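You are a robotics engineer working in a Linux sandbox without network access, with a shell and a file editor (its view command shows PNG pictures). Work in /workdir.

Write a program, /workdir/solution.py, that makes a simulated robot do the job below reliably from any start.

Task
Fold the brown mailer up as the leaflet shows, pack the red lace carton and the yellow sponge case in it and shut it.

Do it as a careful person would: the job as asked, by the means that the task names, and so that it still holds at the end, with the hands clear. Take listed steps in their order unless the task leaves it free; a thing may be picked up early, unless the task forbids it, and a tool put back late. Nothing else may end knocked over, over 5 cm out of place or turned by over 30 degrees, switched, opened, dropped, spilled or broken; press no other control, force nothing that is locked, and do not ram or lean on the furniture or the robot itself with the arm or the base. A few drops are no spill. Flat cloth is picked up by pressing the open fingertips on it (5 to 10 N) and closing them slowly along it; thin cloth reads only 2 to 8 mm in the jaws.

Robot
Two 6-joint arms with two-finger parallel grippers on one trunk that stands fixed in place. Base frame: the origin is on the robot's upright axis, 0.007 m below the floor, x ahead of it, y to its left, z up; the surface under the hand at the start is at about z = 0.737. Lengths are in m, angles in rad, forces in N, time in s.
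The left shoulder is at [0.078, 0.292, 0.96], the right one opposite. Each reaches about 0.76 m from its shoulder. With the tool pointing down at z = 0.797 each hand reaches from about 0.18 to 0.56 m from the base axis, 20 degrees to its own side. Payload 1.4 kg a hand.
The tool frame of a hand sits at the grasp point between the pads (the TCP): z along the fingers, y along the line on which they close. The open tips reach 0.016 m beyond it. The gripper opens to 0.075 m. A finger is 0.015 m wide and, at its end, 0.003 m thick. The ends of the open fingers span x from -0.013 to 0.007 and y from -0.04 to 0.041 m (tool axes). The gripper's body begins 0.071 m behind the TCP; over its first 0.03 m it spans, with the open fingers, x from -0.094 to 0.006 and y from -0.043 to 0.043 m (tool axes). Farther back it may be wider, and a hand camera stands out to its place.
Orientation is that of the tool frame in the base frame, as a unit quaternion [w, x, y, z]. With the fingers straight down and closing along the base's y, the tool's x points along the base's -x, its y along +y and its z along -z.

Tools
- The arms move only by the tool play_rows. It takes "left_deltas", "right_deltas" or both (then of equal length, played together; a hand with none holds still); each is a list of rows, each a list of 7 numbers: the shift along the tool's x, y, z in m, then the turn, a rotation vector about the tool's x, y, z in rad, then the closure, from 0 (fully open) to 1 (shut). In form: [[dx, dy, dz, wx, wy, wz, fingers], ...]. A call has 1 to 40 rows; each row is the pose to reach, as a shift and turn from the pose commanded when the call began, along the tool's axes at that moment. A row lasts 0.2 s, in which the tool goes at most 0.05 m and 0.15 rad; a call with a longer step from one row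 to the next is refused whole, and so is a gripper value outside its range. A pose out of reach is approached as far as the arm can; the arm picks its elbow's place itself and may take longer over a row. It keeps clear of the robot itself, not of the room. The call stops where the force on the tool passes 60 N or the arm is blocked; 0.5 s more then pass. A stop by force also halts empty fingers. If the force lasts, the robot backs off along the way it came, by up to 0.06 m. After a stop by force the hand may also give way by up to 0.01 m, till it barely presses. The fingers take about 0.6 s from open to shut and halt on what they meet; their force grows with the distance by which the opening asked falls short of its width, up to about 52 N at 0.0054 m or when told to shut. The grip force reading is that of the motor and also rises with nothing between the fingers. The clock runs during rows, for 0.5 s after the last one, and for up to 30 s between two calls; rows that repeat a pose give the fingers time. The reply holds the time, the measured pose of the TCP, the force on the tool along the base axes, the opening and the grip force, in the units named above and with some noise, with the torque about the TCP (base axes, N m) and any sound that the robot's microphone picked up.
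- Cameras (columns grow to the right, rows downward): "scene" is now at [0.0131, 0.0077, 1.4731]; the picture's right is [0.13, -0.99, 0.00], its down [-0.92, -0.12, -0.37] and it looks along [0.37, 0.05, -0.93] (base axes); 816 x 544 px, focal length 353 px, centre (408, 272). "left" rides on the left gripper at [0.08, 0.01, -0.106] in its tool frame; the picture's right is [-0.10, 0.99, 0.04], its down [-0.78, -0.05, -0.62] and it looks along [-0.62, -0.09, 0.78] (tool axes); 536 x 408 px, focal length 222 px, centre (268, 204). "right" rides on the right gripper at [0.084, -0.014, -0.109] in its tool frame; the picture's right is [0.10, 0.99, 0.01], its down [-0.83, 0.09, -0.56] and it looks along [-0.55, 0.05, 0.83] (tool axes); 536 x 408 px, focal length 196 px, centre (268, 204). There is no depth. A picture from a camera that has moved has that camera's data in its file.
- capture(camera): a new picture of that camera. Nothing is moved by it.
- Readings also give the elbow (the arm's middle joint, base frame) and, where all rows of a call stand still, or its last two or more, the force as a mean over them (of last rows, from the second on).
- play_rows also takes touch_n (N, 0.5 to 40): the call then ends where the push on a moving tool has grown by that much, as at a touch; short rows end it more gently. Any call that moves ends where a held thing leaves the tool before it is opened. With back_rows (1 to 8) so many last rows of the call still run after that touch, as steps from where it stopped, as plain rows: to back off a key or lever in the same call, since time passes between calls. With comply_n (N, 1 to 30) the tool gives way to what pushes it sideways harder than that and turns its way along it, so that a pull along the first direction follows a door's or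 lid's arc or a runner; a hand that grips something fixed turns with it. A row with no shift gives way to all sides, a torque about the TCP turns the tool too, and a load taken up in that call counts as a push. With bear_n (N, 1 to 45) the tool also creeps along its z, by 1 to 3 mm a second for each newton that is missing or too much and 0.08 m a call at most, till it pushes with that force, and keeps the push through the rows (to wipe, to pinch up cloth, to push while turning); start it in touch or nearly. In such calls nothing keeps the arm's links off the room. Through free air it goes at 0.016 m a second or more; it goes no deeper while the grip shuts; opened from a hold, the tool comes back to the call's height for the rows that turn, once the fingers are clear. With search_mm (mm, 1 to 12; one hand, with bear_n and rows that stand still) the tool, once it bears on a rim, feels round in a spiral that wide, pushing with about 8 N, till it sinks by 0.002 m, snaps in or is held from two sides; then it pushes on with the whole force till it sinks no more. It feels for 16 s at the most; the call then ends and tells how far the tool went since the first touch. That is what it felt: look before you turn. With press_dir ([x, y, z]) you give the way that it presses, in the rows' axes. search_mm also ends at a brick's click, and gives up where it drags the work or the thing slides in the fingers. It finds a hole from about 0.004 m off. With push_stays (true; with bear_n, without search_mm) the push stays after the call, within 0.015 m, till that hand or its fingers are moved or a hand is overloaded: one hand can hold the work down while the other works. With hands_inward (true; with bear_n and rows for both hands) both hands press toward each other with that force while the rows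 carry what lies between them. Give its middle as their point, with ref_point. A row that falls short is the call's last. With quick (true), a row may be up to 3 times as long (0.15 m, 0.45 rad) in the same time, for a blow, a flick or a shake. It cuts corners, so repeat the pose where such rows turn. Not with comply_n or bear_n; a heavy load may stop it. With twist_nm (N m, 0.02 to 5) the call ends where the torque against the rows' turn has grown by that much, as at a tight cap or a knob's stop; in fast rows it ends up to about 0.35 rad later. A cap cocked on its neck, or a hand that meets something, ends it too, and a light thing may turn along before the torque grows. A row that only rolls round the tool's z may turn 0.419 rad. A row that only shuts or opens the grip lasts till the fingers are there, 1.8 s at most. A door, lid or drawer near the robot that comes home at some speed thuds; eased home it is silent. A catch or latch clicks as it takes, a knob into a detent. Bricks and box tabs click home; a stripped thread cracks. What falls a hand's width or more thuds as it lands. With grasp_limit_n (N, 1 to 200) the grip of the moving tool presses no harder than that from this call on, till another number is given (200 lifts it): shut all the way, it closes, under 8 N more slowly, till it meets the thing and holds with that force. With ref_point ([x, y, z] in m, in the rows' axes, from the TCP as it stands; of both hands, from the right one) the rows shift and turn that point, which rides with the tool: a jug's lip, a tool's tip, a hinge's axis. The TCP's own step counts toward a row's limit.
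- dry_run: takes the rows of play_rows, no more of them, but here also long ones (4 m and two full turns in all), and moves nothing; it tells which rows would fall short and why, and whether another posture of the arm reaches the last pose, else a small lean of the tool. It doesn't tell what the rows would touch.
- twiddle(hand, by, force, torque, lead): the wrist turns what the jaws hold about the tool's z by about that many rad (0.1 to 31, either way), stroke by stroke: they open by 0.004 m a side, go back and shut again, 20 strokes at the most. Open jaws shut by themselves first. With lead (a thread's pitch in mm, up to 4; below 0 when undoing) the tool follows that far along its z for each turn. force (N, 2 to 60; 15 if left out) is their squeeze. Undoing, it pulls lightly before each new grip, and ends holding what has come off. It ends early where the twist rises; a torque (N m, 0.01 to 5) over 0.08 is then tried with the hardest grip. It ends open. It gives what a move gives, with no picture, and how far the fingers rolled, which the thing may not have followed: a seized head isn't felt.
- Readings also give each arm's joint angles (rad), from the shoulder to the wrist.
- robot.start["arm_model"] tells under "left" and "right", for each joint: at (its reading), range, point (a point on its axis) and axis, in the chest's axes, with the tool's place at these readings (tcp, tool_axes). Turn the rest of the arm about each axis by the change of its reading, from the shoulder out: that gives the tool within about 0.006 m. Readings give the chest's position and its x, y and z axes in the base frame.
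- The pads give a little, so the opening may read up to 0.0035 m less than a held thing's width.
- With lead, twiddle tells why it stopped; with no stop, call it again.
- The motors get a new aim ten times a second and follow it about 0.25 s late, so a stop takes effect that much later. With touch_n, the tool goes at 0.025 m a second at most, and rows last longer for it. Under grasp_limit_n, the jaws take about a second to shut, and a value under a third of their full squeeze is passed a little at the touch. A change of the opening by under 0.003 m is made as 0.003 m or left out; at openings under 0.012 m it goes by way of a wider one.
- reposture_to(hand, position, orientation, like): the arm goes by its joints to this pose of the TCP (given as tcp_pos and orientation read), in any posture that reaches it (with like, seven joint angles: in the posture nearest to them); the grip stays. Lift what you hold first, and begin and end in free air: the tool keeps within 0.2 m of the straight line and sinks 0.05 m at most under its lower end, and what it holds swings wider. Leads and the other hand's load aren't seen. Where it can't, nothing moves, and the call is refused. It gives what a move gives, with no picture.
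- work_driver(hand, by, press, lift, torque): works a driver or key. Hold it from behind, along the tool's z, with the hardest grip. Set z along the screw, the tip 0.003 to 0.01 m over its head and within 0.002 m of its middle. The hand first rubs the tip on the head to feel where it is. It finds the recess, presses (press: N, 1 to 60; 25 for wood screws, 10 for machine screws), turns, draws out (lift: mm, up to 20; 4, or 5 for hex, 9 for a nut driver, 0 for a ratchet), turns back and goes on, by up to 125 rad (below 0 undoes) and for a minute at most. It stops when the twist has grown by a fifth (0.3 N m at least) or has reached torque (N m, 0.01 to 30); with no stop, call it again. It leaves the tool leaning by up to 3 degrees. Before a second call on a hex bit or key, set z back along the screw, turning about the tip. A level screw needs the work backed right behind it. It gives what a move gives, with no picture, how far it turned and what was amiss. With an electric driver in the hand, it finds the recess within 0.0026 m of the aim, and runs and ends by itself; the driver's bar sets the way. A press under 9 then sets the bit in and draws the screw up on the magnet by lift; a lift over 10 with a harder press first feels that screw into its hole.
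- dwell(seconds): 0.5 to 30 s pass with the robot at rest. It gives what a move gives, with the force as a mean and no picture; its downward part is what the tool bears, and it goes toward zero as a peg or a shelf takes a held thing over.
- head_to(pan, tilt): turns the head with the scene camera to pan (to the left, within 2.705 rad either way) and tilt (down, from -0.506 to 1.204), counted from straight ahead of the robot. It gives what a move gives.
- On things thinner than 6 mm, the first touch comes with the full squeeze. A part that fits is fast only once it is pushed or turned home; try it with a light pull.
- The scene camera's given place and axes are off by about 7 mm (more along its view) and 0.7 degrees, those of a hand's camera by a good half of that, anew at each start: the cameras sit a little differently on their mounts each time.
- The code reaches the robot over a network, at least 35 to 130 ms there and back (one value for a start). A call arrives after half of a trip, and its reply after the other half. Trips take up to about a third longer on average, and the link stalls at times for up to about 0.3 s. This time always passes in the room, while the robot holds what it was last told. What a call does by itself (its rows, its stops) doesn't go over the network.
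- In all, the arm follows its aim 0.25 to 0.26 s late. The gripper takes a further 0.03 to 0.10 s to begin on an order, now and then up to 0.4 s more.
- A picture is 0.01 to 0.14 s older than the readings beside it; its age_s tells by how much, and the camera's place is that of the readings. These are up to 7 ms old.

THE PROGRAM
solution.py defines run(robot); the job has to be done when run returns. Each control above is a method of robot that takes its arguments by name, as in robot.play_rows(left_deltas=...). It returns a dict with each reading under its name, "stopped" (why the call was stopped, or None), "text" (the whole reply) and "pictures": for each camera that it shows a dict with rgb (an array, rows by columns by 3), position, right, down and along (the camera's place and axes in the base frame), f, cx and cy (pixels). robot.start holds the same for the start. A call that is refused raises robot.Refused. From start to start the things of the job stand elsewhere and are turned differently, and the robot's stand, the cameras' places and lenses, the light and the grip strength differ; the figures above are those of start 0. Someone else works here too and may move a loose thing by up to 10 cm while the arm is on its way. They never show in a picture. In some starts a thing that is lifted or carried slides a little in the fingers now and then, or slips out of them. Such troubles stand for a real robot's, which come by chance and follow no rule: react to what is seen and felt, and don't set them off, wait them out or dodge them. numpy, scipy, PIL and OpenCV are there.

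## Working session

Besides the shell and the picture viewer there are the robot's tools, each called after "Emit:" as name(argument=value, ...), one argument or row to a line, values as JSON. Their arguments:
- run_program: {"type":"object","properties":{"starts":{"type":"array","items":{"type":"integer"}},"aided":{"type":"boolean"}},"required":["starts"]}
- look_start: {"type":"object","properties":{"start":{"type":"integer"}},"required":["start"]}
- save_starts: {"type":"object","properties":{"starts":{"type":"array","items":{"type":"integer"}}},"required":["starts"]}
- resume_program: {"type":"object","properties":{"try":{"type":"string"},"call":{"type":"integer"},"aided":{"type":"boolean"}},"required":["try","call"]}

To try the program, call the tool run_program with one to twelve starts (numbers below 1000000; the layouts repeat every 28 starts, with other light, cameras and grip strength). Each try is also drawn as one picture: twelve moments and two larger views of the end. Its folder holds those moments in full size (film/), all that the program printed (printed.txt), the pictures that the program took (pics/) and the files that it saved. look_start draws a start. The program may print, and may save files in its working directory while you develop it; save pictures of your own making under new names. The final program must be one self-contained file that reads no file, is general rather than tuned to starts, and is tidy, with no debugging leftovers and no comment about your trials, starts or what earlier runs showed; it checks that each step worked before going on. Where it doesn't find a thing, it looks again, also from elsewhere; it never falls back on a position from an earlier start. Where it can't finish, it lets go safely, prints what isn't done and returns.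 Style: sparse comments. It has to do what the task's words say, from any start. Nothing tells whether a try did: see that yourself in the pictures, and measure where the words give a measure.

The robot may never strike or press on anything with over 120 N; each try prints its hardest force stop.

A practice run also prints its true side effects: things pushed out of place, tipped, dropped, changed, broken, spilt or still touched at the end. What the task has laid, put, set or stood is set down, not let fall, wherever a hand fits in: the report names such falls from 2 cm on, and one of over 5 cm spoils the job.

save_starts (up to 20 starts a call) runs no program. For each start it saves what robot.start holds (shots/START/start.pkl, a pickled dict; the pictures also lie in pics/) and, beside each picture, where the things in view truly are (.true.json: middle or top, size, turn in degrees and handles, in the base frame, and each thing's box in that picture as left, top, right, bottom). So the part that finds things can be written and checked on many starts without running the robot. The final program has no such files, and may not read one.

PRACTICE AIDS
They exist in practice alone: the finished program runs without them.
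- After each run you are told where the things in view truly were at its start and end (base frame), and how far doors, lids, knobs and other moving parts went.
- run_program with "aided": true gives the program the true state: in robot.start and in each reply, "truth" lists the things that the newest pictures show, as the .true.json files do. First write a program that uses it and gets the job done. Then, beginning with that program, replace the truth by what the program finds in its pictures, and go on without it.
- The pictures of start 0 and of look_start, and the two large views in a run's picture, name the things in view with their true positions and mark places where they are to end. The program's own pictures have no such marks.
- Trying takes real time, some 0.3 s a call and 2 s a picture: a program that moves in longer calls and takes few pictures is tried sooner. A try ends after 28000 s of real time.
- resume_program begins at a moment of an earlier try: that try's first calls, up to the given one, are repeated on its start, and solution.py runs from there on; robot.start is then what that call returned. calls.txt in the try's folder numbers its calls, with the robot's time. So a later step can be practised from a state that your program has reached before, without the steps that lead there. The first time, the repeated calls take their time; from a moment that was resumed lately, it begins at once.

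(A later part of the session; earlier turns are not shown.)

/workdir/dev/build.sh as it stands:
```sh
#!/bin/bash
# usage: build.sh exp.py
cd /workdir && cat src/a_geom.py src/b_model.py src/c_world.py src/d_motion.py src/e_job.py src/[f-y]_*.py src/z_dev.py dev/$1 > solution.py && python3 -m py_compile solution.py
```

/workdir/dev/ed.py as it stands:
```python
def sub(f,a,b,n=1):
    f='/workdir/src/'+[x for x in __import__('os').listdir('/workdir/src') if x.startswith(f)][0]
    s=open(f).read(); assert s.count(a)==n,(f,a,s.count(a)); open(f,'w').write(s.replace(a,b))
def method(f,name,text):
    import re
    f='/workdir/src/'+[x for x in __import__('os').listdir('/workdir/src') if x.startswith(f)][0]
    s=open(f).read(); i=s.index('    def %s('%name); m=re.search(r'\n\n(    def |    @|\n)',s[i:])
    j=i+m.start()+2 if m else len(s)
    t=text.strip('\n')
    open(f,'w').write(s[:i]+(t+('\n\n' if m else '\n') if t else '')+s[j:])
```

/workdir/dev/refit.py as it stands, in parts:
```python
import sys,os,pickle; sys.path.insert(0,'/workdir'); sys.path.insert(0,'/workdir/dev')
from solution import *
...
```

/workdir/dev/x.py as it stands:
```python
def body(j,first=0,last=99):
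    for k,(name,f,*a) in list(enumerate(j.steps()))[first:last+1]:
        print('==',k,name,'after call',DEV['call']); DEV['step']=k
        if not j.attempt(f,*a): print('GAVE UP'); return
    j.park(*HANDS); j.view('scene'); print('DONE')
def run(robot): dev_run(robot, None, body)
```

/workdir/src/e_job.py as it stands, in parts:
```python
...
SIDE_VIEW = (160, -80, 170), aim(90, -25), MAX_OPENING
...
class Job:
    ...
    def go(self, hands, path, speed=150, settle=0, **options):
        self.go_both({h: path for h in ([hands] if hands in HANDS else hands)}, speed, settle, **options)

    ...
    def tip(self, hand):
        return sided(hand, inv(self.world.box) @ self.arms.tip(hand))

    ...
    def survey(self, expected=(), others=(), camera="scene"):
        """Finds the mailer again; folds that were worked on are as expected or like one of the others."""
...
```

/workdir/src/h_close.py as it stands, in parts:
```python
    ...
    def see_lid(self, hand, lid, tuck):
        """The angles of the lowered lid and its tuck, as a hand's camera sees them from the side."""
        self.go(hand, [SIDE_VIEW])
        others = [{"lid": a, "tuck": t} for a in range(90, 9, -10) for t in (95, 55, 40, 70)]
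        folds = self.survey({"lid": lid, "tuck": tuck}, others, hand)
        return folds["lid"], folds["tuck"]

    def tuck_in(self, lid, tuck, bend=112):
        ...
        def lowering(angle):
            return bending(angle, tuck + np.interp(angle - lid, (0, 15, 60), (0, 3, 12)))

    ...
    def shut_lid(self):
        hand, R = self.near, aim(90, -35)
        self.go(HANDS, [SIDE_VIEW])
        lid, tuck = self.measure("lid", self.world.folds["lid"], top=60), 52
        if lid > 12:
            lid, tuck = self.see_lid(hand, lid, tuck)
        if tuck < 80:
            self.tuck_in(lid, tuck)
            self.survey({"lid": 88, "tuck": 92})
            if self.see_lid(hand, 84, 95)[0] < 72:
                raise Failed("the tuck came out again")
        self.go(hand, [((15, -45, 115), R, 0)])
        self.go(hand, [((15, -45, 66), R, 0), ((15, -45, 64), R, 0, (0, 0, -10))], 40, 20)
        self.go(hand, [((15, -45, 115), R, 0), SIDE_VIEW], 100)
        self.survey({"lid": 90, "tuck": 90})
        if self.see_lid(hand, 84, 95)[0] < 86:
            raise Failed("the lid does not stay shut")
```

View /workdir/pics/a.jpg

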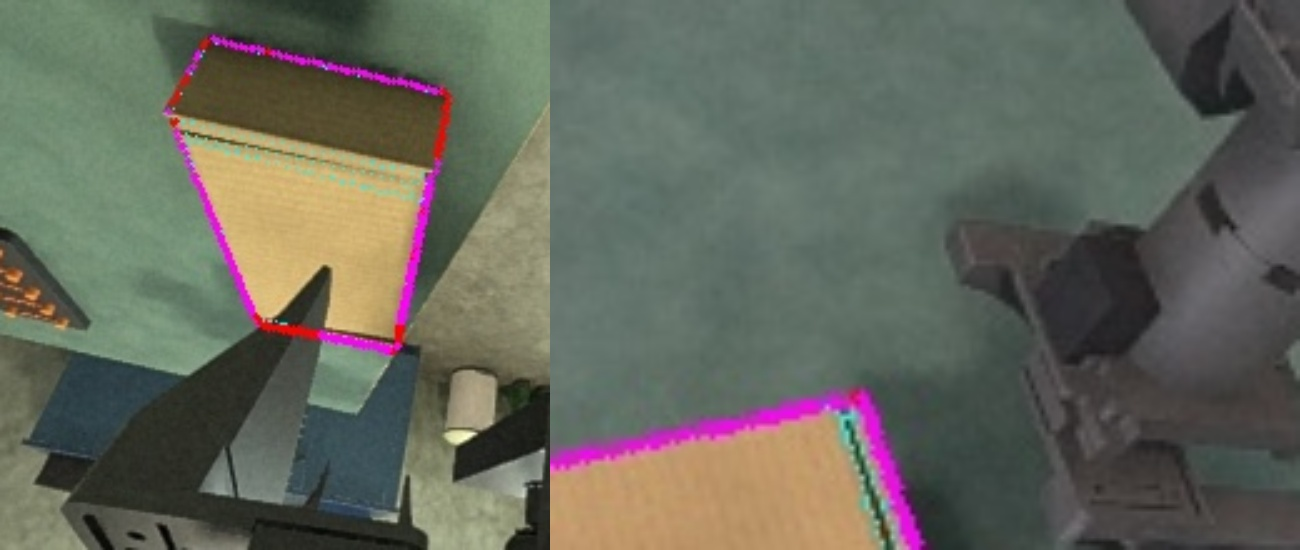

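```bash
cd /workdir && cat > /tmp/e.py <<'EOF'
import sys; sys.path.insert(0,'/workdir/dev')
from ed import *
sub('h','(0, 3, 12)','(0, 7, 15)')
sub('h','''        self.go(hand, [((15, -45, 115), R, 0), SIDE_VIEW], 100)
        self.survey({"lid": 90, "tuck": 90})
        if self.see_lid(hand, 84, 95)[0] < 86:''','''        height = self.tip(hand)[2, 3]
        self.go(hand, [((15, -45, 115), R, 0), SIDE_VIEW], 100)
        self.survey({"lid": 90, "tuck": 90})
        if height > 69 or self.see_lid(hand, 85, 94)[0] < 82:''')
EOF
python3 /tmp/e.py && dev/build.sh x.py && cat dev/layouts.py | head -20; python3 dev/layouts.py 2>/dev/null | head -40
```

```text
LAYOUTS=[(301, 52, 15), (351, -13, -5), (402, -77, -7), (340, -49, 8), (458, -63, -33), (338, -94, -53), (342, 86, 3), (429, -84, 19), (315, -47, -4), (374, -28, 4), (380, -124, 8), (399, -60, 7), (397, 2, 18), (386, 13, -5), (329, -85, -9), (360, -61, -14), (379, -124, -9), (390, -28, -6), (410, -29, 5), (389, 43, -7), (396, -14, -20), (415, -7, -1), (407, 75, -24), (442, -106, 26), (313, 54, 27), (339, -26, 22), (359, -21, 40), (358, -15, 10)]
```

Emit:
run_program(
  starts=[1,2,3,6,7,10],
  aided=true,
)

```text
start 1: the program ran to its end; ended at 405 s after 202 calls; force stops 0; side effects: none; picture: runs/072_start1/film.png
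truly, at the start (base frame, m): brown mailer middle [0.351, -0.013, 0.734], turned -95.0 degrees; red lace carton middle [0.405, 0.379, 0.741], turned 86.0 degrees; brown mailer inside top [0.355, -0.013, 0.735], turned -95.0 degrees; yellow sponge case middle [0.34, -0.344, 0.741], turned -156.0 degrees; brown mailer left wall top middle [0.366, 0.161, 0.734], turned to 0.0 degrees (shut 90.0, open 0.0); brown mailer left outer wall middle [0.363, 0.126, 0.734], turned to 0.0 degrees (shut 90.0, open 0.0); brown mailer left inner wall middle [0.369, 0.195, 0.734], turned to 0.0 degrees (shut 90.0, open 0.0); brown mailer left front ear middle [0.266, 0.129, 0.734], turned to -0.0 degrees (shut 90.0, open 0.0); brown mailer left back ear middle [0.459, 0.113, 0.734], turned to 0.0 degrees (shut 90.0, open 0.0); brown mailer right front ear middle [0.243, -0.139, 0.734], turned to -0.0 degrees (shut 90.0, open 0.0); brown mailer front wall middle [0.254, -0.005, 0.734], turned to 0.0 degrees (shut 90.0, open 0.0); brown mailer back wall middle [0.449, -0.021, 0.734], turned to -0.0 degrees (shut 90.0, open 0.0); brown mailer left lid wing middle [0.557, 0.091, 0.734], turned to 0.0 degrees (shut 90.0, open 0.0); brown mailer right outer wall middle [0.339, -0.153, 0.734], turned to 0.0 degrees (shut 90.0, open 0.0); brown mailer right wall top middle [0.336, -0.187, 0.734], turned to 0.0 degrees (shut 90.0, open 0.0); brown mailer right inner wall middle [0.333, -0.221, 0.734], turned to 0.0 degrees (shut 90.0, open 0.0)
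truly, at the end (base frame, m): brown mailer middle [0.358, -0.105, 0.754], turned -87.0 degrees; red lace carton middle [0.405, 0.379, 0.741], turned 86.0 degrees; brown mailer inside top [0.362, -0.105, 0.754], turned -87.0 degrees; yellow sponge case middle [0.34, -0.344, 0.741], turned -156.0 degrees; brown mailer right inner wall middle [0.382, -0.274, 0.798], turned to 83.6 degrees (shut 90.0, open 0.0); brown mailer right wall top middle [0.373, -0.278, 0.768], turned to 4.2 degrees (shut 90.0, open 0.0); brown mailer left inner wall middle [0.346, 0.104, 0.755], turned to 0.0 degrees (shut 90.0, open 0.0); brown mailer left wall top middle [0.348, 0.069, 0.754], turned to 0.1 degrees (shut 90.0, open 0.0); brown mailer right outer wall middle [0.369, -0.244, 0.76], turned to 13.4 degrees (shut 90.0, open 0.0); brown mailer left outer wall middle [0.35, 0.035, 0.754], turned to 0.5 degrees (shut 90.0, open 0.0); brown mailer left front ear middle [0.321, 0.008, 0.798], turned to 69.0 degrees (shut 90.0, open 0.0); brown mailer right front ear middle [0.336, -0.214, 0.797], turned to 84.6 degrees (shut 90.0, open 0.0); brown mailer left back ear middle [0.445, 0.008, 0.764], turned to 85.4 degrees (shut 90.0, open 0.0); brown mailer right back ear middle [0.458, -0.207, 0.764], turned to 85.4 degrees (shut 90.0, open 0.0); brown mailer left lid wing middle [0.544, 0.027, 0.734], turned to 0.2 degrees (shut 90.0, open 0.0); brown mailer right lid wing middle [0.558, -0.214, 0.734], turned to 1.2 degrees (shut 90.0, open 0.0)
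truly, parts that move: brown mailer left wall top turns from 90 (shut) to 0 (open) degrees: 0 at the start, 0 to 0.1 on the way, 0.1 at the end; brown mailer left outer wall turns from 90 (shut) to 0 (open) degrees: 0 at the start, -0.1 to 6 on the way, 0.5 at the end; brown mailer left inner wall turns from 90 (shut) to 0 (open) degrees: 0 at the start, 0 to 0.1 on the way, 0 at the end; brown mailer left front ear turns from 90 (shut) to 0 (open) degrees: -0 at the start, -41.6 to 148.9 on the way, 69 at the end; brown mailer left back ear turns from 90 (shut) to 0 (open) degrees: 0 at the start, 0 to 148.5 on the way, 85.4 at the end; brown mailer right front ear turns from 90 (shut) to 0 (open) degrees: -0 at the start, -41.6 to 147.9 on the way, 84.6 at the end; brown mailer front wall turns from 90 (shut) to 0 (open) degrees: 0 at the start, 0 to 150.3 on the way, 84.2 at the end; brown mailer back wall turns from 90 (shut) to 0 (open) degrees: -0 at the start, -0.5 to 87.7 on the way, 17.3 at the end

start 2: the program ran to its end; ended at 686 s after 399 calls; force stops 0; side effects: none; picture: runs/072_start2/film.png
truly, at the start (base frame, m): brown mailer middle [0.402, -0.077, 0.732], turned -97.0 degrees; red lace carton middle [0.331, 0.293, 0.74], turned 80.0 degrees; brown mailer inside top [0.406, -0.078, 0.734], turned -97.0 degrees; yellow sponge case middle [0.4, -0.414, 0.74], turned -112.0 degrees; brown mailer left front ear middle [0.323, 0.068, 0.732], turned to -0.0 degrees (shut 90.0, open 0.0); brown mailer left outer wall middle [0.42, 0.061, 0.732], turned to 0.0 degrees (shut 90.0, open 0.0); brown mailer left wall top middle [0.424, 0.096, 0.732], turned to 0.0 degrees (shut 90.0, open 0.0); brown mailer left inner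 wall middle [0.428, 0.13, 0.732], turned to 0.0 degrees (shut 90.0, open 0.0); brown mailer front wall middle [0.305, -0.065, 0.732], turned to 0.0 degrees (shut 90.0, open 0.0); brown mailer right front ear middle [0.289, -0.199, 0.732], turned to -0.0 degrees (shut 90.0, open 0.0); brown mailer right wall top middle [0.38, -0.251, 0.732], turned to 0.0 degrees (shut 90.0, open 0.0); brown mailer right outer wall middle [0.384, -0.216, 0.732], turned to 0.0 degrees (shut 90.0, open 0.0); brown mailer right inner wall middle [0.376, -0.285, 0.732], turned to 0.0 degrees (shut 90.0, open 0.0); brown mailer left back ear middle [0.515, 0.044, 0.732], turned to 0.0 degrees (shut 90.0, open 0.0); brown mailer right back ear middle [0.481, -0.223, 0.732], turned to 0.0 degrees (shut 90.0, open 0.0); brown mailer back wall middle [0.499, -0.09, 0.732], turned to -0.0 degrees (shut 90.0, open 0.0)
truly, at the end (base frame, m): brown mailer middle [0.397, -0.039, 0.732], turned -93.0 degrees; red lace carton middle [0.331, 0.293, 0.74], turned 80.0 degrees; brown mailer inside top [0.401, -0.039, 0.734], turned -93.0 degrees; yellow sponge case middle [0.4, -0.414, 0.74], turned -112.0 degrees; brown mailer right lid wing middle [0.459, -0.163, 0.862], turned to 0.0 degrees (shut 90.0, open 0.0); brown mailer left wall top middle [0.402, 0.066, 0.795], turned to 90.6 degrees (shut 90.0, open 0.0); brown mailer right wall top middle [0.391, -0.144, 0.795], turned to 90.6 degrees (shut 90.0, open 0.0); brown mailer left lid wing middle [0.471, 0.078, 0.862], turned to 0.3 degrees (shut 90.0, open 0.0); brown mailer left outer wall middle [0.402, 0.069, 0.764], turned to 89.6 degrees (shut 90.0, open 0.0); brown mailer right outer wall middle [0.391, -0.148, 0.764], turned to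 89.6 degrees (shut 90.0, open 0.0); brown mailer left inner wall middle [0.402, 0.062, 0.764], turned to 88.8 degrees (shut 90.0, open 0.0); brown mailer right inner wall middle [0.391, -0.14, 0.764], turned to 88.7 degrees (shut 90.0, open 0.0); brown mailer left back ear middle [0.439, 0.064, 0.763], turned to 89.6 degrees (shut 90.0, open 0.0); brown mailer lid middle [0.465, -0.043, 0.86], turned to -0.3 degrees (shut 90.0, open 0.0); brown mailer front wall middle [0.33, -0.036, 0.763], turned to 89.2 degrees (shut 90.0, open 0.0); brown mailer back wall middle [0.463, -0.043, 0.764], turned to 89.2 degrees (shut 90.0, open 0.0)
truly, parts that move: brown mailer left front ear turns from 90 (shut) to 0 (open) degrees: -0 at the start, -45.2 to 148.5 on the way, 89.6 at the end; brown mailer left outer wall turns from 90 (shut) to 0 (open) degrees: 0 at the start, 0 to 90.4 on the way, 89.6 at the end; brown mailer left wall top turns from 90 (shut) to 0 (open) degrees: 0 at the start, 0 to 98.6 on the way, 90.6 at the end; brown mailer left inner wall turns from 90 (shut) to 0 (open) degrees: 0 at the start, 0 to 111 on the way, 88.8 at the end; brown mailer front wall turns from 90 (shut) to 0 (open) degrees: 0 at the start, 0 to 151.2 on the way, 89.2 at the end; brown mailer right front ear turns from 90 (shut) to 0 (open) degrees: -0 at the start, -45.2 to 148.3 on the way, 89.6 at the end; brown mailer right wall top turns from 90 (shut) to 0 (open) degrees: 0 at the start, 0 to 99.3 on the way, 90.6 at the end; brown mailer right outer wall turns from 90 (shut) to 0 (open) degrees: 0 at the start, -0.2 to 90.3 on the way, 89.6 at the end

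start 3: the program ran to its end; ended at 445 s after 219 calls; force stops 0; side effects: none; picture: runs/072_start3/film.png
truly, at the start (base frame, m): brown mailer middle [0.34, -0.049, 0.731], turned -82.0 degrees; red lace carton middle [0.35, 0.299, 0.739], turned -67.0 degrees; brown mailer inside top [0.344, -0.049, 0.733], turned -82.0 degrees; yellow sponge case middle [0.362, -0.417, 0.739], turned -63.0 degrees; brown mailer right front ear middle [0.264, -0.197, 0.731], turned to -0.0 degrees (shut 90.0, open 0.0); brown mailer left front ear middle [0.224, 0.07, 0.731], turned to -0.0 degrees (shut 90.0, open 0.0); brown mailer left outer wall middle [0.319, 0.089, 0.731], turned to 0.0 degrees (shut 90.0, open 0.0); brown mailer right outer wall middle [0.36, -0.188, 0.731], turned to 0.0 degrees (shut 90.0, open 0.0); brown mailer left wall top middle [0.314, 0.124, 0.731], turned to 0.0 degrees (shut 90.0, open 0.0); brown mailer right wall top middle [0.365, -0.222, 0.731], turned to 0.0 degrees (shut 90.0, open 0.0); brown mailer front wall middle [0.243, -0.064, 0.731], turned to 0.0 degrees (shut 90.0, open 0.0); brown mailer right inner wall middle [0.37, -0.256, 0.731], turned to 0.0 degrees (shut 90.0, open 0.0); brown mailer left inner wall middle [0.309, 0.158, 0.731], turned to 0.0 degrees (shut 90.0, open 0.0); brown mailer left back ear middle [0.416, 0.098, 0.731], turned to 0.0 degrees (shut 90.0, open 0.0); brown mailer right back ear middle [0.455, -0.168, 0.731], turned to 0.0 degrees (shut 90.0, open 0.0); brown mailer back wall middle [0.437, -0.035, 0.731], turned to -0.0 degrees (shut 90.0, open 0.0)
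truly, at the end (base frame, m): brown mailer middle [0.355, -0.016, 0.757], turned -89.0 degrees; red lace carton middle [0.35, 0.299, 0.739], turned -67.0 degrees; brown mailer inside top [0.359, -0.016, 0.757], turned -89.0 degrees; yellow sponge case middle [0.362, -0.417, 0.739], turned -63.0 degrees; brown mailer left inner wall middle [0.365, 0.158, 0.793], turned to 80.7 degrees (shut 90.0, open 0.0); brown mailer right inner wall middle [0.361, -0.225, 0.759], turned to -0.1 degrees (shut 90.0, open 0.0); brown mailer left wall top middle [0.353, 0.158, 0.763], turned to 9.4 degrees (shut 90.0, open 0.0); brown mailer right wall top middle [0.36, -0.191, 0.758], turned to -0.1 degrees (shut 90.0, open 0.0); brown mailer right front ear middle [0.332, -0.133, 0.802], turned to 68.8 degrees (shut 90.0, open 0.0); brown mailer right outer wall middle [0.359, -0.156, 0.757], turned to 1.0 degrees (shut 90.0, open 0.0); brown mailer left outer wall middle [0.353, 0.123, 0.76], turned to 5.9 degrees (shut 90.0, open 0.0); brown mailer left front ear middle [0.328, 0.091, 0.801], turned to 84.6 degrees (shut 90.0, open 0.0); brown mailer left back ear middle [0.444, 0.093, 0.761], turned to 85.4 degrees (shut 90.0, open 0.0); brown mailer right back ear middle [0.449, -0.121, 0.762], turned to 85.5 degrees (shut 90.0, open 0.0); brown mailer front wall middle [0.303, -0.018, 0.812], turned to 85.9 degrees (shut 90.0, open 0.0); brown mailer left lid wing middle [0.543, 0.109, 0.732], turned to 0.2 degrees (shut 90.0, open 0.0)
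truly, parts that move: brown mailer right front ear turns from 90 (shut) to 0 (open) degrees: -0 at the start, -27.9 to 148.5 on the way, 68.8 at the end; brown mailer left front ear turns from 90 (shut) to 0 (open) degrees: -0 at the start, -27.9 to 147.5 on the way, 84.6 at the end; brown mailer left outer wall turns from 90 (shut) to 0 (open) degrees: 0 at the start, -0.7 to 90.5 on the way, 5.9 at the end; brown mailer right outer wall turns from 90 (shut) to 0 (open) degrees: 0 at the start, -0.1 to 5.8 on the way, 1 at the end; brown mailer left wall top turns from 90 (shut) to 0 (open) degrees: 0 at the start, -12.6 to 69.8 on the way, 9.4 at the end; brown mailer right wall top turns from 90 (shut) to 0 (open) degrees: 0 at the start, -0.1 to 0.1 on the way, -0.1 at the end; brown mailer front wall turns from 90 (shut) to 0 (open) degrees: 0 at the start, 0 to 147.1 on the way, 85.9 at the end; brown mailer right inner wall turns from 90 (shut) to 0 (open) degrees: 0 at the start, -0.1 to 0.1 on the way, -0.1 at the end

start 6: the program ran to its end; ended at 567 s after 290 calls; force stops 0; side effects: none; picture: runs/072_start6/film.png
truly, at the start (base frame, m): brown mailer middle [0.342, 0.086, 0.727], turned -87.0 degrees; red lace carton middle [0.283, 0.425, 0.735], turned -29.0 degrees; brown mailer inside top [0.346, 0.086, 0.729], turned -87.0 degrees; yellow sponge case middle [0.356, -0.25, 0.735], turned -2.0 degrees; brown mailer right front ear middle [0.253, -0.054, 0.727], turned to -0.0 degrees (shut 90.0, open 0.0); brown mailer right outer wall middle [0.35, -0.054, 0.727], turned to 0.0 degrees (shut 90.0, open 0.0); brown mailer right wall top middle [0.352, -0.088, 0.727], turned to 0.0 degrees (shut 90.0, open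 0.0); brown mailer front wall middle [0.244, 0.08, 0.727], turned to 0.0 degrees (shut 90.0, open 0.0); brown mailer right inner wall middle [0.354, -0.123, 0.727], turned to 0.0 degrees (shut 90.0, open 0.0); brown mailer left wall top middle [0.332, 0.261, 0.727], turned to 0.0 degrees (shut 90.0, open 0.0); brown mailer left outer wall middle [0.334, 0.226, 0.727], turned to 0.0 degrees (shut 90.0, open 0.0); brown mailer left inner wall middle [0.33, 0.295, 0.727], turned to 0.0 degrees (shut 90.0, open 0.0); brown mailer left front ear middle [0.237, 0.215, 0.727], turned to -0.0 degrees (shut 90.0, open 0.0); brown mailer right back ear middle [0.447, -0.043, 0.727], turned to 0.0 degrees (shut 90.0, open 0.0); brown mailer left back ear middle [0.43, 0.227, 0.727], turned to 0.0 degrees (shut 90.0, open 0.0); brown mailer back wall middle [0.44, 0.092, 0.727], turned to -0.0 degrees (shut 90.0, open 0.0)
truly, at the end (base frame, m): brown mailer left wall top middle [0.407, 0.152, 0.79], turned to 90.6 degrees (shut 90.0, open 0.0); brown mailer left outer wall middle [0.407, 0.156, 0.759], turned to 89.6 degrees (shut 90.0, open 0.0); brown mailer left inner wall middle [0.407, 0.149, 0.759], turned to 88.8 degrees (shut 90.0, open 0.0); brown mailer left lid wing middle [0.407, 0.145, 0.764], turned to 89.1 degrees (shut 90.0, open 0.0); lace stud middle [0.598, 0.441, 0.742], turned -86.0 degrees; lace stud middle [0.595, 0.483, 0.742], turned -86.0 degrees; lace stud middle [0.592, 0.525, 0.742], turned -86.0 degrees; lace holder middle [0.626, 0.486, 0.733], turned -86.0 degrees; brown mailer right wall top middle [0.415, -0.058, 0.79], turned to 90.2 degrees (shut 90.0, open 0.0); brown mailer lid middle [0.411, 0.047, 0.788], turned to 90.9 degrees (shut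 90.0, open 0.0); brown mailer front wall middle [0.344, 0.045, 0.758], turned to 89.2 degrees (shut 90.0, open 0.0); brown mailer right outer wall middle [0.415, -0.061, 0.759], turned to 89.6 degrees (shut 90.0, open 0.0); lace stud middle [0.66, 0.446, 0.742], turned 94.0 degrees; brown mailer right inner wall middle [0.415, -0.054, 0.759], turned to 89.1 degrees (shut 90.0, open 0.0); brown mailer back wall middle [0.477, 0.05, 0.759], turned to 91.1 degrees (shut 90.0, open 0.0); lace stud middle [0.651, 0.571, 0.742], turned 94.0 degrees
truly, parts that move: brown mailer right front ear turns from 90 (shut) to 0 (open) degrees: -0 at the start, -27 to 148.9 on the way, 89.6 at the end; brown mailer right outer wall turns from 90 (shut) to 0 (open) degrees: 0 at the start, -0.1 to 90.4 on the way, 89.6 at the end; brown mailer right wall top turns from 90 (shut) to 0 (open) degrees: 0 at the start, 0 to 98 on the way, 90.2 at the end; brown mailer front wall turns from 90 (shut) to 0 (open) degrees: 0 at the start, 0 to 146.1 on the way, 89.2 at the end; brown mailer right inner wall turns from 90 (shut) to 0 (open) degrees: 0 at the start, 0 to 111.1 on the way, 89.1 at the end; brown mailer left wall top turns from 90 (shut) to 0 (open) degrees: 0 at the start, 0 to 99.3 on the way, 90.6 at the end; brown mailer left outer wall turns from 90 (shut) to 0 (open) degrees: 0 at the start, 0 to 90.3 on the way, 89.6 at the end; brown mailer left inner wall turns from 90 (shut) to 0 (open) degrees: 0 at the start, 0 to 110.4 on the way, 88.8 at the end

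start 7: the program ran to its end; ended at 387 s after 174 calls; force stops 0; side effects: none; picture: runs/072_start7/film.png
truly, at the start (base frame, m): brown mailer middle [0.429, -0.084, 0.738], turned -71.0 degrees; red lace carton middle [0.473, 0.277, 0.745], turned 106.0 degrees; brown mailer inside top [0.432, -0.083, 0.739], turned -71.0 degrees; yellow sponge case middle [0.464, -0.451, 0.745], turned 84.0 degrees; brown mailer left inner wall middle [0.362, 0.114, 0.738], turned to 0.0 degrees (shut 90.0, open 0.0); brown mailer left wall top middle [0.373, 0.081, 0.738], turned to 0.0 degrees (shut 90.0, open 0.0); brown mailer left outer wall middle [0.384, 0.048, 0.738], turned to 0.0 degrees (shut 90.0, open 0.0); brown mailer left front ear middle [0.294, 0.013, 0.738], turned to -0.0 degrees (shut 90.0, open 0.0); brown mailer right front ear middle [0.38, -0.243, 0.738], turned to -0.0 degrees (shut 90.0, open 0.0); brown mailer front wall middle [0.336, -0.116, 0.738], turned to 0.0 degrees (shut 90.0, open 0.0); brown mailer left back ear middle [0.477, 0.074, 0.738], turned to 0.0 degrees (shut 90.0, open 0.0); brown mailer right outer wall middle [0.473, -0.217, 0.738], turned to 0.0 degrees (shut 90.0, open 0.0); brown mailer right wall top middle [0.484, -0.25, 0.738], turned to 0.0 degrees (shut 90.0, open 0.0); brown mailer right inner wall middle [0.495, -0.283, 0.738], turned to 0.0 degrees (shut 90.0, open 0.0); brown mailer back wall middle [0.522, -0.053, 0.738], turned to -0.0 degrees (shut 90.0, open 0.0); brown mailer right back ear middle [0.563, -0.182, 0.738], turned to 0.0 degrees (shut 90.0, open 0.0)
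truly, at the end (base frame, m): brown mailer middle [0.386, -0.061, 0.738], turned -89.0 degrees; red lace carton middle [0.473, 0.277, 0.745], turned 106.0 degrees; brown mailer inside top [0.39, -0.061, 0.739], turned -89.0 degrees; yellow sponge case middle [0.464, -0.451, 0.745], turned 84.0 degrees; brown mailer right inner wall middle [0.39, -0.27, 0.738], turned to 0.0 degrees (shut 90.0, open 0.0); brown mailer left inner wall middle [0.382, 0.148, 0.738], turned to -0.0 degrees (shut 90.0, open 0.0); brown mailer right wall top middle [0.389, -0.236, 0.738], turned to 0.0 degrees (shut 90.0, open 0.0); brown mailer left wall top middle [0.382, 0.114, 0.738], turned to 0.0 degrees (shut 90.0, open 0.0); brown mailer right front ear middle [0.31, -0.195, 0.768], turned to -22.2 degrees (shut 90.0, open 0.0); brown mailer left front ear middle [0.305, 0.07, 0.768], turned to -22.2 degrees (shut 90.0, open 0.0); brown mailer right outer wall middle [0.388, -0.201, 0.738], turned to -0.0 degrees (shut 90.0, open 0.0); brown mailer left outer wall middle [0.383, 0.079, 0.738], turned to 0.0 degrees (shut 90.0, open 0.0); brown mailer left back ear middle [0.455, 0.047, 0.78], turned to 88.0 degrees (shut 90.0, open 0.0); brown mailer right back ear middle [0.459, -0.166, 0.78], turned to 86.5 degrees (shut 90.0, open 0.0); brown mailer left lid wing middle [0.551, 0.063, 0.819], turned to 0.0 degrees (shut 90.0, open 0.0); brown mailer right lid wing middle [0.555, -0.178, 0.819], turned to 0.4 degrees (shut 90.0, open 0.0)
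truly, parts that move: brown mailer left inner wall turns from 90 (shut) to 0 (open) degrees: 0 at the start, 0 to 0 on the way, -0 at the end; brown mailer left wall top turns from 90 (shut) to 0 (open) degrees: 0 at the start, 0 to 0 on the way, 0 at the end; brown mailer left outer wall turns from 90 (shut) to 0 (open) degrees: 0 at the start, 0 to 2 on the way, 0 at the end; brown mailer left front ear turns from 90 (shut) to 0 (open) degrees: -0 at the start, -43.3 to 0.3 on the way, -22.2 at the end; brown mailer right front ear turns from 90 (shut) to 0 (open) degrees: -0 at the start, -43.3 to 0.9 on the way, -22.2 at the end; brown mailer front wall turns from 90 (shut) to 0 (open) degrees: 0 at the start, 0 to 150.6 on the way, 89.8 at the end; brown mailer left back ear turns from 90 (shut) to 0 (open) degrees: 0 at the start, 0 to 151.5 on the way, 88 at the end; brown mailer right outer wall turns from 90 (shut) to 0 (open) degrees: 0 at the start, 0 to 0.8 on the way, -0 at the end

start 10: the program ran to its end; ended at 640 s after 320 calls; force stops 1, the hardest at 62 N; side effects: lace carton broken; picture: runs/072_start10/film.png
truly, at the start (base frame, m): brown mailer middle [0.38, -0.124, 0.722], turned -82.0 degrees; red lace carton middle [0.434, 0.281, 0.729], turned 109.0 degrees; brown mailer inside top [0.384, -0.123, 0.723], turned -82.0 degrees; yellow sponge case middle [0.319, -0.49, 0.729], turned -118.0 degrees; brown mailer right inner wall middle [0.408, -0.331, 0.722], turned to 0.0 degrees (shut 90.0, open 0.0); brown mailer right wall top middle [0.404, -0.297, 0.722], turned to 0.0 degrees (shut 90.0, open 0.0); brown mailer right front ear middle [0.302, -0.271, 0.722], turned to -0.0 degrees (shut 90.0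, open 0.0); brown mailer right outer wall middle [0.399, -0.263, 0.722], turned to 0.0 degrees (shut 90.0, open 0.0); brown mailer right back ear middle [0.494, -0.245, 0.722], turned to 0.0 degrees (shut 90.0, open 0.0); brown mailer left front ear middle [0.266, -0.003, 0.722], turned to -0.0 degrees (shut 90.0, open 0.0); brown mailer left wall top middle [0.357, 0.049, 0.722], turned to 0.0 degrees (shut 90.0, open 0.0); brown mailer left inner wall middle [0.352, 0.083, 0.722], turned to 0.0 degrees (shut 90.0, open 0.0); brown mailer left outer wall middle [0.361, 0.015, 0.722], turned to 0.0 degrees (shut 90.0, open 0.0); brown mailer front wall middle [0.283, -0.137, 0.722], turned to 0.0 degrees (shut 90.0, open 0.0); brown mailer back wall middle [0.477, -0.111, 0.722], turned to -0.0 degrees (shut 90.0, open 0.0); brown mailer left back ear middle [0.458, 0.023, 0.722], turned to 0.0 degrees (shut 90.0, open 0.0)
truly, at the end (base frame, m): brown mailer middle [0.373, -0.187, 0.722], turned -106.0 degrees; red lace carton middle [0.392, -0.138, 0.732], turned 164.0 degrees; brown mailer inside top [0.377, -0.188, 0.723], turned -106.0 degrees; brown mailer right wall top middle [0.343, -0.288, 0.785], turned to 90.4 degrees (shut 90.0, open 0.0); brown mailer right outer wall middle [0.342, -0.291, 0.754], turned to 89.6 degrees (shut 90.0, open 0.0); brown mailer right lid wing middle [0.345, -0.28, 0.759], turned to 89.1 degrees (shut 90.0, open 0.0); brown mailer right inner wall middle [0.344, -0.284, 0.754], turned to 89.0 degrees (shut 90.0, open 0.0); brown mailer lid middle [0.373, -0.187, 0.783], turned to 90.8 degrees (shut 90.0, open 0.0); brown mailer front wall middle [0.309, -0.168, 0.753], turned to 89.2 degrees (shut 90.0, open 0.0); brown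 mailer tuck flap middle [0.312, -0.169, 0.752], turned to 88.8 degrees (shut 90.0, open 0.0); brown mailer back wall middle [0.436, -0.205, 0.754], turned to 91.2 degrees (shut 90.0, open 0.0); brown mailer left wall top middle [0.403, -0.086, 0.785], turned to 87.7 degrees (shut 90.0, open 0.0); brown mailer left lid wing middle [0.4, -0.093, 0.759], turned to 89.1 degrees (shut 90.0, open 0.0); brown mailer left inner wall middle [0.402, -0.09, 0.754], turned to 91.7 degrees (shut 90.0, open 0.0); brown mailer left outer wall middle [0.404, -0.083, 0.754], turned to 89.6 degrees (shut 90.0, open 0.0); red t-shirt middle [0.683, -0.52, 0.752], its own corners (two of the hem, then the upper outer ends) [[0.604, -0.516, 0.722], [0.677, -0.515, 0.722], [0.722, -0.623, 0.721], [0.637, -0.438, 0.721]], the middle of its top edge [0.764, -0.551, 0.725], 20% lying open
truly, parts that move: brown mailer right inner wall turns from 90 (shut) to 0 (open) degrees: 0 at the start, 0 to 111.6 on the way, 89 at the end; brown mailer right wall top turns from 90 (shut) to 0 (open) degrees: 0 at the start, 0 to 98.9 on the way, 90.4 at the end; brown mailer right front ear turns from 90 (shut) to 0 (open) degrees: -0 at the start, -39.5 to 148.4 on the way, 89.6 at the end; brown mailer right outer wall turns from 90 (shut) to 0 (open) degrees: 0 at the start, 0 to 90.4 on the way, 89.6 at the end; brown mailer right back ear turns from 90 (shut) to 0 (open) degrees: 0 at the start, 0 to 147.9 on the way, 89.6 at the end; brown mailer left front ear turns from 90 (shut) to 0 (open) degrees: -0 at the start, -39.5 to 148 on the way, 89.6 at the end; brown mailer left wall top turns from 90 (shut) to 0 (open) degrees: 0 at the start, 0 to 99.1 on the way, 87.7 at the end; brown mailer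 left inner wall turns from 90 (shut) to 0 (open) degrees: 0 at the start, 0 to 111.7 on the way, 91.7 at the end
```

```bash
cd /workdir && dev/sum - 2
```

```text
##### 072_start1 ['== 8 lock one side wall after call 114'] goal [377. 15. 734.6 -90. ] goal [385. 0. 734.7 -90. ]  MOVED 0.3723868429660797 [-20 -56 0 6]  MOVED 0.5936612486839294 [ 12 -24 0 3]  MOVED 0.3396323025226593 [ 8 -16 0 0]
#148 t311 | R [105,16,15] e[-18,27,24] F[0,-6,26] w16 Rtop=70
#149 t313 | R [101,13,28] e[-4,5,3] F[2,-2,1] w22 BOX[0.384,0.0,0.734] -87.0 0 Router=89 Rtop=57 Rinner=106
RETRY the right side's tabs did not click
#171 t353 | R [88,11,23] e[-16,1,8] F[-5,-11,22] w50 Rfe=93 Rbe=89 Router=85 Rtop=-5 Rinner=131
#172 t354 | R [88,12,23] e[-17,2,8] F[-6,-12,18] w50 Rfe=90
RETRY the right side's tabs did not click
#179 t364 | L [-136,24,43] e[-31,-7,8] F[-9,1,11] w40 BOX[0.333,-0.048,0.776] -91.0 40 Lbe=47 Louter=6
#180 t366 | L [-104,28,37] e[1,-3,2] F[-2,-3,3] w0 | r [159,-17,110] e[7,-4,0] F[2,3,1] w2 BOX[0.331,-0.057,0.777] -92.0 41 Lbe=68 Louter=-0 Rinner=58
RETRY the left hand missed the back ear
#197 t398 | R [101,11,23] e[-3,1,0] F[-3,2,1] w12 Rbe=83 Router=7 Rtop=24
#198 t399 | R [96,11,24] e[-9,1,1] F[-3,0,1] w2 BOX[0.357,-0.098,0.746] -87.0 10 back=14 Rbe=87 Router=15 Rtop=22 Rinner=140
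RETRY the right side's tabs did not click
##### 072_start2 ['== 10 pack the carton after call 159'] goal [361. -45. 731.8 -90. ] goal [385. -45. 731.8 -90. ]  MOVED 0.9459134340286255 [12 4 0 -3]
#214 t425 | L [-214,-23,109] e[0,0,-1] F[1,2,0] w0 | R [215,3,111] e[0,1,1] F[3,-5,-1] w0 
#215 t426 | L [-214,-9,109] e[1,1,-1] F[-1,-5,0] w0 
RETRY the carton could not be put in
#274 t510 | L [-213,-23,109] e[1,0,-1] F[-3,-5,0] w0 | R [217,3,110] e[1,0,0] F[2,-5,0] w0 
#275 t511 | L [-213,-11,109] e[2,-1,-1] F[-1,-6,0] w0 
RETRY the carton could not be put in
#334 t595 | L [-213,-23,108] e[1,0,-2] F[-1,-3,0] w0 | R [215,2,111] e[-1,-1,1] F[0,-4,-1] w0 
#335 t596 | L [-214,-11,108] e[1,-1,-2] F[-1,-6,0] w0 
RETRY the carton could not be put in
#394 t680 | L [-213,-23,108] e[1,-1,-2] F[-2,-5,0] w0 | R [216,2,110] e[1,-1,0] F[2,-4,1] w0 
#395 t680 | L [-213,-11,108] e[2,-1,-2] F[0,-4,1] w0 
RETRY the carton could not be put in
##### 072_start3 ['== 8 lock one side wall after call 132'] goal [385. -30. 730.1 -90. ] goal [385. -30. 730.2 -90. ]  MOVED 0.4069829285144806 [-8 36 0 0]  MOVED 0.6920082569122314 [-16 4 0 0]  MOVED 0.7918159365653992 [-20 0 0 0]
#166 t350 | L [-108,15,11] e[21,31,27] F[-1,-4,27] w15 Ltop=70
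#167 t353 | L [-99,14,29] e[6,6,4] F[2,3,0] w21 Louter=89 Ltop=57 Linner=106
RETRY the left side's tabs did not click
#189 t394 | L [-89,12,25] e[15,2,10] F[3,-10,19] w51 Lfe=100 Linner=132
#190 t395 | L [-89,12,24] e[16,2,9] F[5,-9,17] w50 Lfe=93
RETRY the left side's tabs did not click
#206 t425 | L [-107,7,23] e[-3,-3,0] F[1,1,-1] w10 | r [103,41,40] e[-3,-5,7] F[-2,1,12] w2 BOX[0.348,-0.019,0.776] -86.0 27 back=15 Lfe=101 Lbe=86 Louter=4 Ltop=10 Linner=81 Rbe=89
#207 t427 | L [-108,8,22] e[-3,-2,-1] F[2,1,2] w1 BOX[0.349,-0.019,0.776] -86.0 27 Lfe=96 Lbe=95
RETRY the left side's tabs did not click
#214 t437 | R [105,104,31] e[0,-1,-1] F[1,-1,3] w40 lid=-1
#215 t438 | R [105,103,30] e[0,-3,-2] F[0,2,1] w0 
RETRY the right hand missed the back ear
##### 072_start6 DONE goal [345. 45. 728.2 -90. ] goal [385. 45. 728.4 -90. ]  MOVED 0.9415149092674255 [-12 4 0 0]  MOVED 0.9265267252922058 [12 -8 0 3]
##### 072_start7 ['== 6 raise the front wall after call 90'] goal [409. -45. 731.3 -90. ] goal [409. -45. 730.7 -90. ] goal [409. -45. 730.7 -90. ] goal [409. -45. 730.8 -90. ]  MOVED 0.8287652730941772 [ 0 -16 0 3]  MOVED 0.9538351893424988 [-12 -4 0 0] goal [409. -45. 730.8 -90. ]
  TRUE [0.394, -0.049, 0.738] -88.0 tilt 0 Lfe=-15 Lbe=88 Rfe=-15 Rbe=87
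  seen 27 scene 228 of 353 [402.6 -51.8 730.7 -87.5] back=43 lid=-3 tuck=-2 Lbe=89 Lwing=-1 Louter=-2 Ltop=1 Rbe=88 Rwing=-1 Router=-2 Rtop=1
RETRY the front wall does not stand
  TRUE [0.385, -0.054, 0.738] -88.0 tilt 0 Lfe=-20 Lbe=88 Rfe=-20 Rbe=87
  seen 29 scene 242 of 352 [393.7 -56.  730.8 -87.7] back=43 lid=-4 tuck=-3 Lbe=89 Lwing=-2 Louter=-2 Ltop=2 Rbe=88 Rwing=-2 Router=-2 Rtop=2
RETRY the front wall does not stand
  MOVED 0.9538351893424988 [-12  -4   0   0]
  seen 32 scene 235 of 353 [401.4 -60.3 730.8 -88.5] back=43 lid=-4 tuck=-4 Lbe=88 Lwing=-2 Louter=-2 Ltop=2 Rfe=1 Rbe=88 Rwing=-3 Router=-2 Rtop=2
RETRY the front wall does not stand
  TRUE [0.386, -0.061, 0.738] -89.0 tilt 0 Lfe=-22 Lbe=88 Rfe=-22 Rbe=86
  seen 34 scene 240 of 352 [394.1 -63.6 730.8 -88.5] back=43 lid=-4 tuck=-5 Lbe=88 Lwing=-3 Louter=-2 Ltop=2 Rfe=2 Rbe=88 Rwing=-4 Router=-3 Rtop=2
RETRY the front wall does not stand
##### 072_start10 DONE goal [385. -45. 724.6 -90. ] goal [385. -45. 724.4 -90. ]  MOVED 0.7956352829933167 [ -4 -12 0 3]  MOVED 0.4555912911891937 [ 12 -120 0 -15]
#160 t349 | R [108,15,13] e[-20,34,27] F[3,-5,31] w10 Rtop=69
#161 t350 | l [-108,11,25] e[3,16,10] F[0,-1,2] w9 | R [103,22,20] e[-28,48,40] F[2,-2,12] w9 BOX[0.381,-0.046,0.723] -93.0 1 Rtop=70 stopped in row 5 (right hand): the force on the tool passed its limit at 62 N (the readings are from after the stop); the commanded pose is now the measured one
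RETRY a move fell short: stopped in row 5 (right hand): the force on the tool passed its limit at 62 N (the readings are from after the stop); the commanded pose is now the measured one
#282 t575 | L [19,69,43] e[3,16,1] F[0,10,1] w0 | R [12,-24,96] e[6,-23,-12] F[3,-5,13] w61 BOX[0.384,-0.06,0.722] -90.0 0 lid=64 tuck=99
#283 t576 | L [19,70,43] e[3,19,2] F[-2,14,2] w0 | R [11,-27,89] e[5,-20,-4] F[14,-10,38] w61 
RETRY the tuck stands on the front wall
```

```bash
cd /workdir && dev/lg 072_start1 '#121' 30 | cut -c1-170; dev/lg 072_start10 '#149' 13 | cut -c1-170
```

```text
#121 t265 | L [-105,31,37] e[0,-2,0] F[0,0,4] w2 BOX[0.382,0.001,0.736] -89.0 2 back=86
#122 t266 | L [-110,31,36] e[-1,-1,-1] F[1,1,0] w2 BOX[0.383,0.002,0.747] -89.0 6 Louter=6
#123 t268 | R [229,9,15] e[3,1,-2] F[2,4,-1] w0 BOX[0.384,0.003,0.746] -89.0 6 
#124 t270 | L [-107,29,32] e[4,13,14] F[-3,-6,8] w2 BOX[0.382,0.002,0.734] -88.0 0 back=88 Louter=1 Router=10 Rtop=5 Rinner=5
#125 t272 | R [148,9,110] e[3,1,-1] F[2,-1,-1] w0 BOX[0.381,0.002,0.734] -89.0 0 Rfe=83 Rbe=87 Router=64 Rtop=9 Rinner=8
#126 t278 | l [-108,30,34] e[4,14,15] F[0,-1,1] w2 | R [91,12,31] e[-2,4,7] F[2,-1,2] w32 BOX[0.381,0.003,0.734] -89.0 0 Rfe=92 Rbe=90 Router=90 Rtop=55 Rinner=93 stopped
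#127 t279 | L [-107,29,32] e[4,13,14] F[0,1,6] w2 | R [92,11,27] e[-2,3,3] F[0,1,2] w33 Rfe=89 Router=89 Rinner=95
#128 t281 | R [102,11,23] e[-2,1,0] F[2,-2,0] w11 Rfe=90 Router=90 Rtop=58 Rinner=119
#129 t282 | R [103,11,23] e[-2,1,0] F[-5,4,0] w8 Rinner=122
#130 t284 | R [104,17,28] e[-1,-5,-4] F[-1,-1,1] w13 BOX[0.384,0.0,0.735] -87.0 1 Lbe=89 Rtop=54 Rinner=120
#131 t285 | R [105,19,24] e[0,-3,-2] F[1,-2,4] w11 BOX[0.385,0.0,0.734] -87.0 0 Rtop=56 Rinner=121
#132 t287 | R [106,19,24] e[-4,6,7] F[-1,-3,8] w9 Rtop=58
#133 t289 | R [106,18,21] e[-10,18,18] F[1,-9,23] w9 Lbe=88
#134 t290 | R [107,17,19] e[-12,21,20] F[2,-11,27] w9 Rtop=60 Rinner=120
#135 t292 | R [106,16,17] e[-14,22,20] F[3,-9,27] w12 Rtop=69 Rinner=109
#136 t293 | R [107,16,16] e[-15,24,21] F[1,-5,27] w10 
#137 t295 | R [107,14,14] e[-17,27,25] F[2,-3,27] w10 
#138 t296 | R [109,14,12] e[-18,33,28] F[4,-15,40] w10 Rinner=110
#139 t298 | R [107,14,13] e[-18,29,26] F[0,-7,32] w13 Rtop=70 Rinner=109
#140 t299 | R [108,13,12] e[-18,31,28] F[5,-10,39] w11 Rtop=69 Rinner=110
#141 t300 | R [108,14,12] e[-19,33,29] F[4,-10,43] w11 
#142 t302 | R [108,14,12] e[-19,33,29] F[4,-12,42] w11 
#143 t303 | R [108,14,12] e[-19,32,29] F[3,-11,42] w11 
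#144 t305 | R [108,14,12] e[-19,33,29] F[7,-13,44] w10 
#145 t306 | R [109,13,12] e[-18,31,27] F[4,-10,42] w10 
#146 t308 | R [109,13,12] e[-18,31,27] F[3,-10,42] w10 
#147 t309 | R [107,14,12] e[-19,32,28] F[2,-11,39] w13 
#148 t311 | R [105,16,15] e[-18,27,24] F[0,-6,26] w16 Rtop=70
#149 t313 | R [101,13,28] e[-4,5,3] F[2,-2,1] w22 BOX[0.384,0.0,0.734] -87.0 0 Router=89 Rtop=57 Rinner=106
RETRY the right side's tabs did not click
#149 t332 | R [105,17,17] e[-17,25,21] F[1,-4,16] w12 
#150 t334 | R [107,14,13] e[-20,30,24] F[2,-3,27] w12 
#151 t335 | R [107,14,13] e[-20,32,26] F[4,-8,28] w10 Rinner=108
#152 t337 | R [107,13,12] e[-23,36,29] F[6,-9,48] w10 BOX[0.377,-0.046,0.722] -93.0 0 
#153 t339 | R [106,15,13] e[-19,30,24] F[4,-4,28] w10 
#154 t340 | R [108,13,12] e[-20,33,27] F[5,-6,40] w10 
#155 t342 | R [107,14,12] e[-20,32,25] F[6,-10,34] w10 Rinner=109
#156 t343 | R [108,13,12] e[-22,36,29] F[5,-8,45] w10 
#157 t345 | R [107,14,12] e[-21,34,27] F[6,-7,37] w10 
#158 t346 | R [108,15,12] e[-22,38,30] F[2,-10,41] w11 
#159 t348 | R [108,15,12] e[-21,37,29] F[5,-11,45] w10 
#160 t349 | R [108,15,13] e[-20,34,27] F[3,-5,31] w10 Rtop=69
#161 t350 | l [-108,11,25] e[3,16,10] F[0,-1,2] w9 | R [103,22,20] e[-28,48,40] F[2,-2,12] w9 BOX[0.381,-0.046,0.723] -93.0 1 Rtop=70 stopped in row 5 (right hand): the f
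```

```bash
cd /workdir && cat dev/cl.py | head -30; for s in 2 6; do grep -B5 -m2 "heard.*click" runs/072_start$s/log.txt | cut -c1-140; done
```

```text
import sys,pickle; sys.path.insert(0,'/workdir/dev')
from geo import *
run,h,a,b=sys.argv[1:5]; h={'L':'left','R':'right'}[h]
log=pickle.load(open('/workdir/runs/%s/log.pkl'%run,'rb')); w=World(log[0][3])
for e in log:
    if e[0]=='play' and int(a)<=e[1]<=int(b):
        r=e[2]; w.x=e[5]; f=dev_names(r['truth']); T=sided(h,inv(w.box)@w.true_tcp(h,tcp_reading(r,h))@TIP)
        v=[f.get(h+' '+n,np.nan) for n in ('outer','top','inner')]
        Ti=panel_pose('right inner',{'right '+n:x for n,x in zip(('outer','top','inner'),np.nan_to_num(v))})
        print(e[1],'op%.0f w%.1f g%.0f'%(e[4][h],1000*r[h+'_width'],r[h+'_gripper_force']),T[:3,3].round(),'F',(w.box[:3,:3].T@r[h+'_contact_force']*(SIDE[h],1,1)).round(),*v,'tab',apply(Ti,(243,0,1.5))[::2].round(1),'lean%.0f'%np.degrees(-T[0,2]),'click'*('click' in r['text']))
#130 t292 | L [-104,17,29] e[1,-5,-3] F[2,1,0] w13 | r [104,33,37] e[-7,18,17] F[0,1,6] w2 BOX[0.391,-0.044,0.733] -91.0 1 Linner=105 Rbe=89
#131 t293 | L [-105,19,26] e[0,-3,0] F[-3,-4,6] w13 BOX[0.392,-0.043,0.732] -92.0 0 Rbe=88
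#132 t295 | L [-106,20,24] e[4,6,8] F[-2,-2,6] w9 BOX[0.393,-0.043,0.732] -92.0 0 Ltop=75
#133 t297 | L [-106,19,21] e[12,17,18] F[-1,-5,20] w9 Ltop=76
#134 t299 | L [-107,19,20] e[16,23,24] F[-3,-9,24] w9 BOX[0.394,-0.043,0.732] -93.0 0 Ltop=77 Linner=103
#135 t300 | L [-106,17,16] e[18,24,23] F[1,-2,22] w12 Ltop=92 Linner=87 heard: click, click
--
#150 t331 | R [102,14,26] e[-3,-8,-6] F[-1,-1,2] w13 BOX[0.394,-0.038,0.733] -94.0 0 Rinner=106
#151 t332 | R [102,17,25] e[-3,-5,-1] F[0,-3,4] w13 BOX[0.396,-0.038,0.732] -93.0 0 
#152 t334 | R [103,17,24] e[-7,4,7] F[-1,0,7] w9 Rinner=110
#153 t336 | l [-105,7,24] e[5,13,9] F[-3,-2,15] w9 | R [104,18,22] e[-12,18,18] F[1,-9,18] w9 BOX[0.397,-0.038,0.732] -92.0 0 Rtop=71 Rinner
#154 t338 | R [104,18,21] e[-16,25,24] F[1,-8,22] w9 
#155 t339 | R [105,15,15] e[-17,27,23] F[-2,-3,23] w12 back=89 Rtop=91 Rinner=89 heard: click, click
#128 t284 | L [-104,32,36] e[6,18,17] F[1,2,4] w2 | R [103,11,23] e[-1,1,0] F[0,0,0] w12 BOX[0.389,0.057,0.727] -92.0 0 
#129 t286 | R [104,10,23] e[-1,0,0] F[0,-2,1] w8 Router=90 Rinner=111
#130 t288 | R [105,19,29] e[0,-3,-3] F[2,1,1] w13 BOX[0.393,0.053,0.728] -90.0 0 Lbe=88 Rinner=106
#131 t289 | R [107,22,26] e[2,0,0] F[1,0,4] w13 BOX[0.395,0.053,0.727] -89.0 0 Lbe=87 Rinner=109
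#132 t291 | R [108,21,25] e[-3,7,8] F[3,-1,7] w10 Rtop=71
#133 t293 | R [108,20,22] e[-11,17,18] F[0,-1,11] w10 Rtop=80 Rinner=100 heard: click, click
--
#150 t327 | L [-104,21,31] e[1,-1,-1] F[2,1,0] w12 BOX[0.397,0.05,0.727] -90.0 0 Linner=107
#151 t328 | L [-103,24,28] e[2,2,2] F[-1,-1,5] w13 Linner=105
#152 t330 | L [-104,21,25] e[5,9,8] F[1,1,7] w9 Linner=110
#153 t332 | L [-104,21,23] e[11,22,19] F[-3,-7,20] w9 BOX[0.398,0.049,0.727] -90.0 0 Ltop=71
#154 t333 | L [-104,20,22] e[14,28,24] F[-1,-8,24] w9 
#155 t334 | L [-104,16,15] e[15,27,21] F[-1,-2,19] w12 BOX[0.398,0.05,0.727] -90.0 0 Ltop=91 Linner=89 heard: click, click
```

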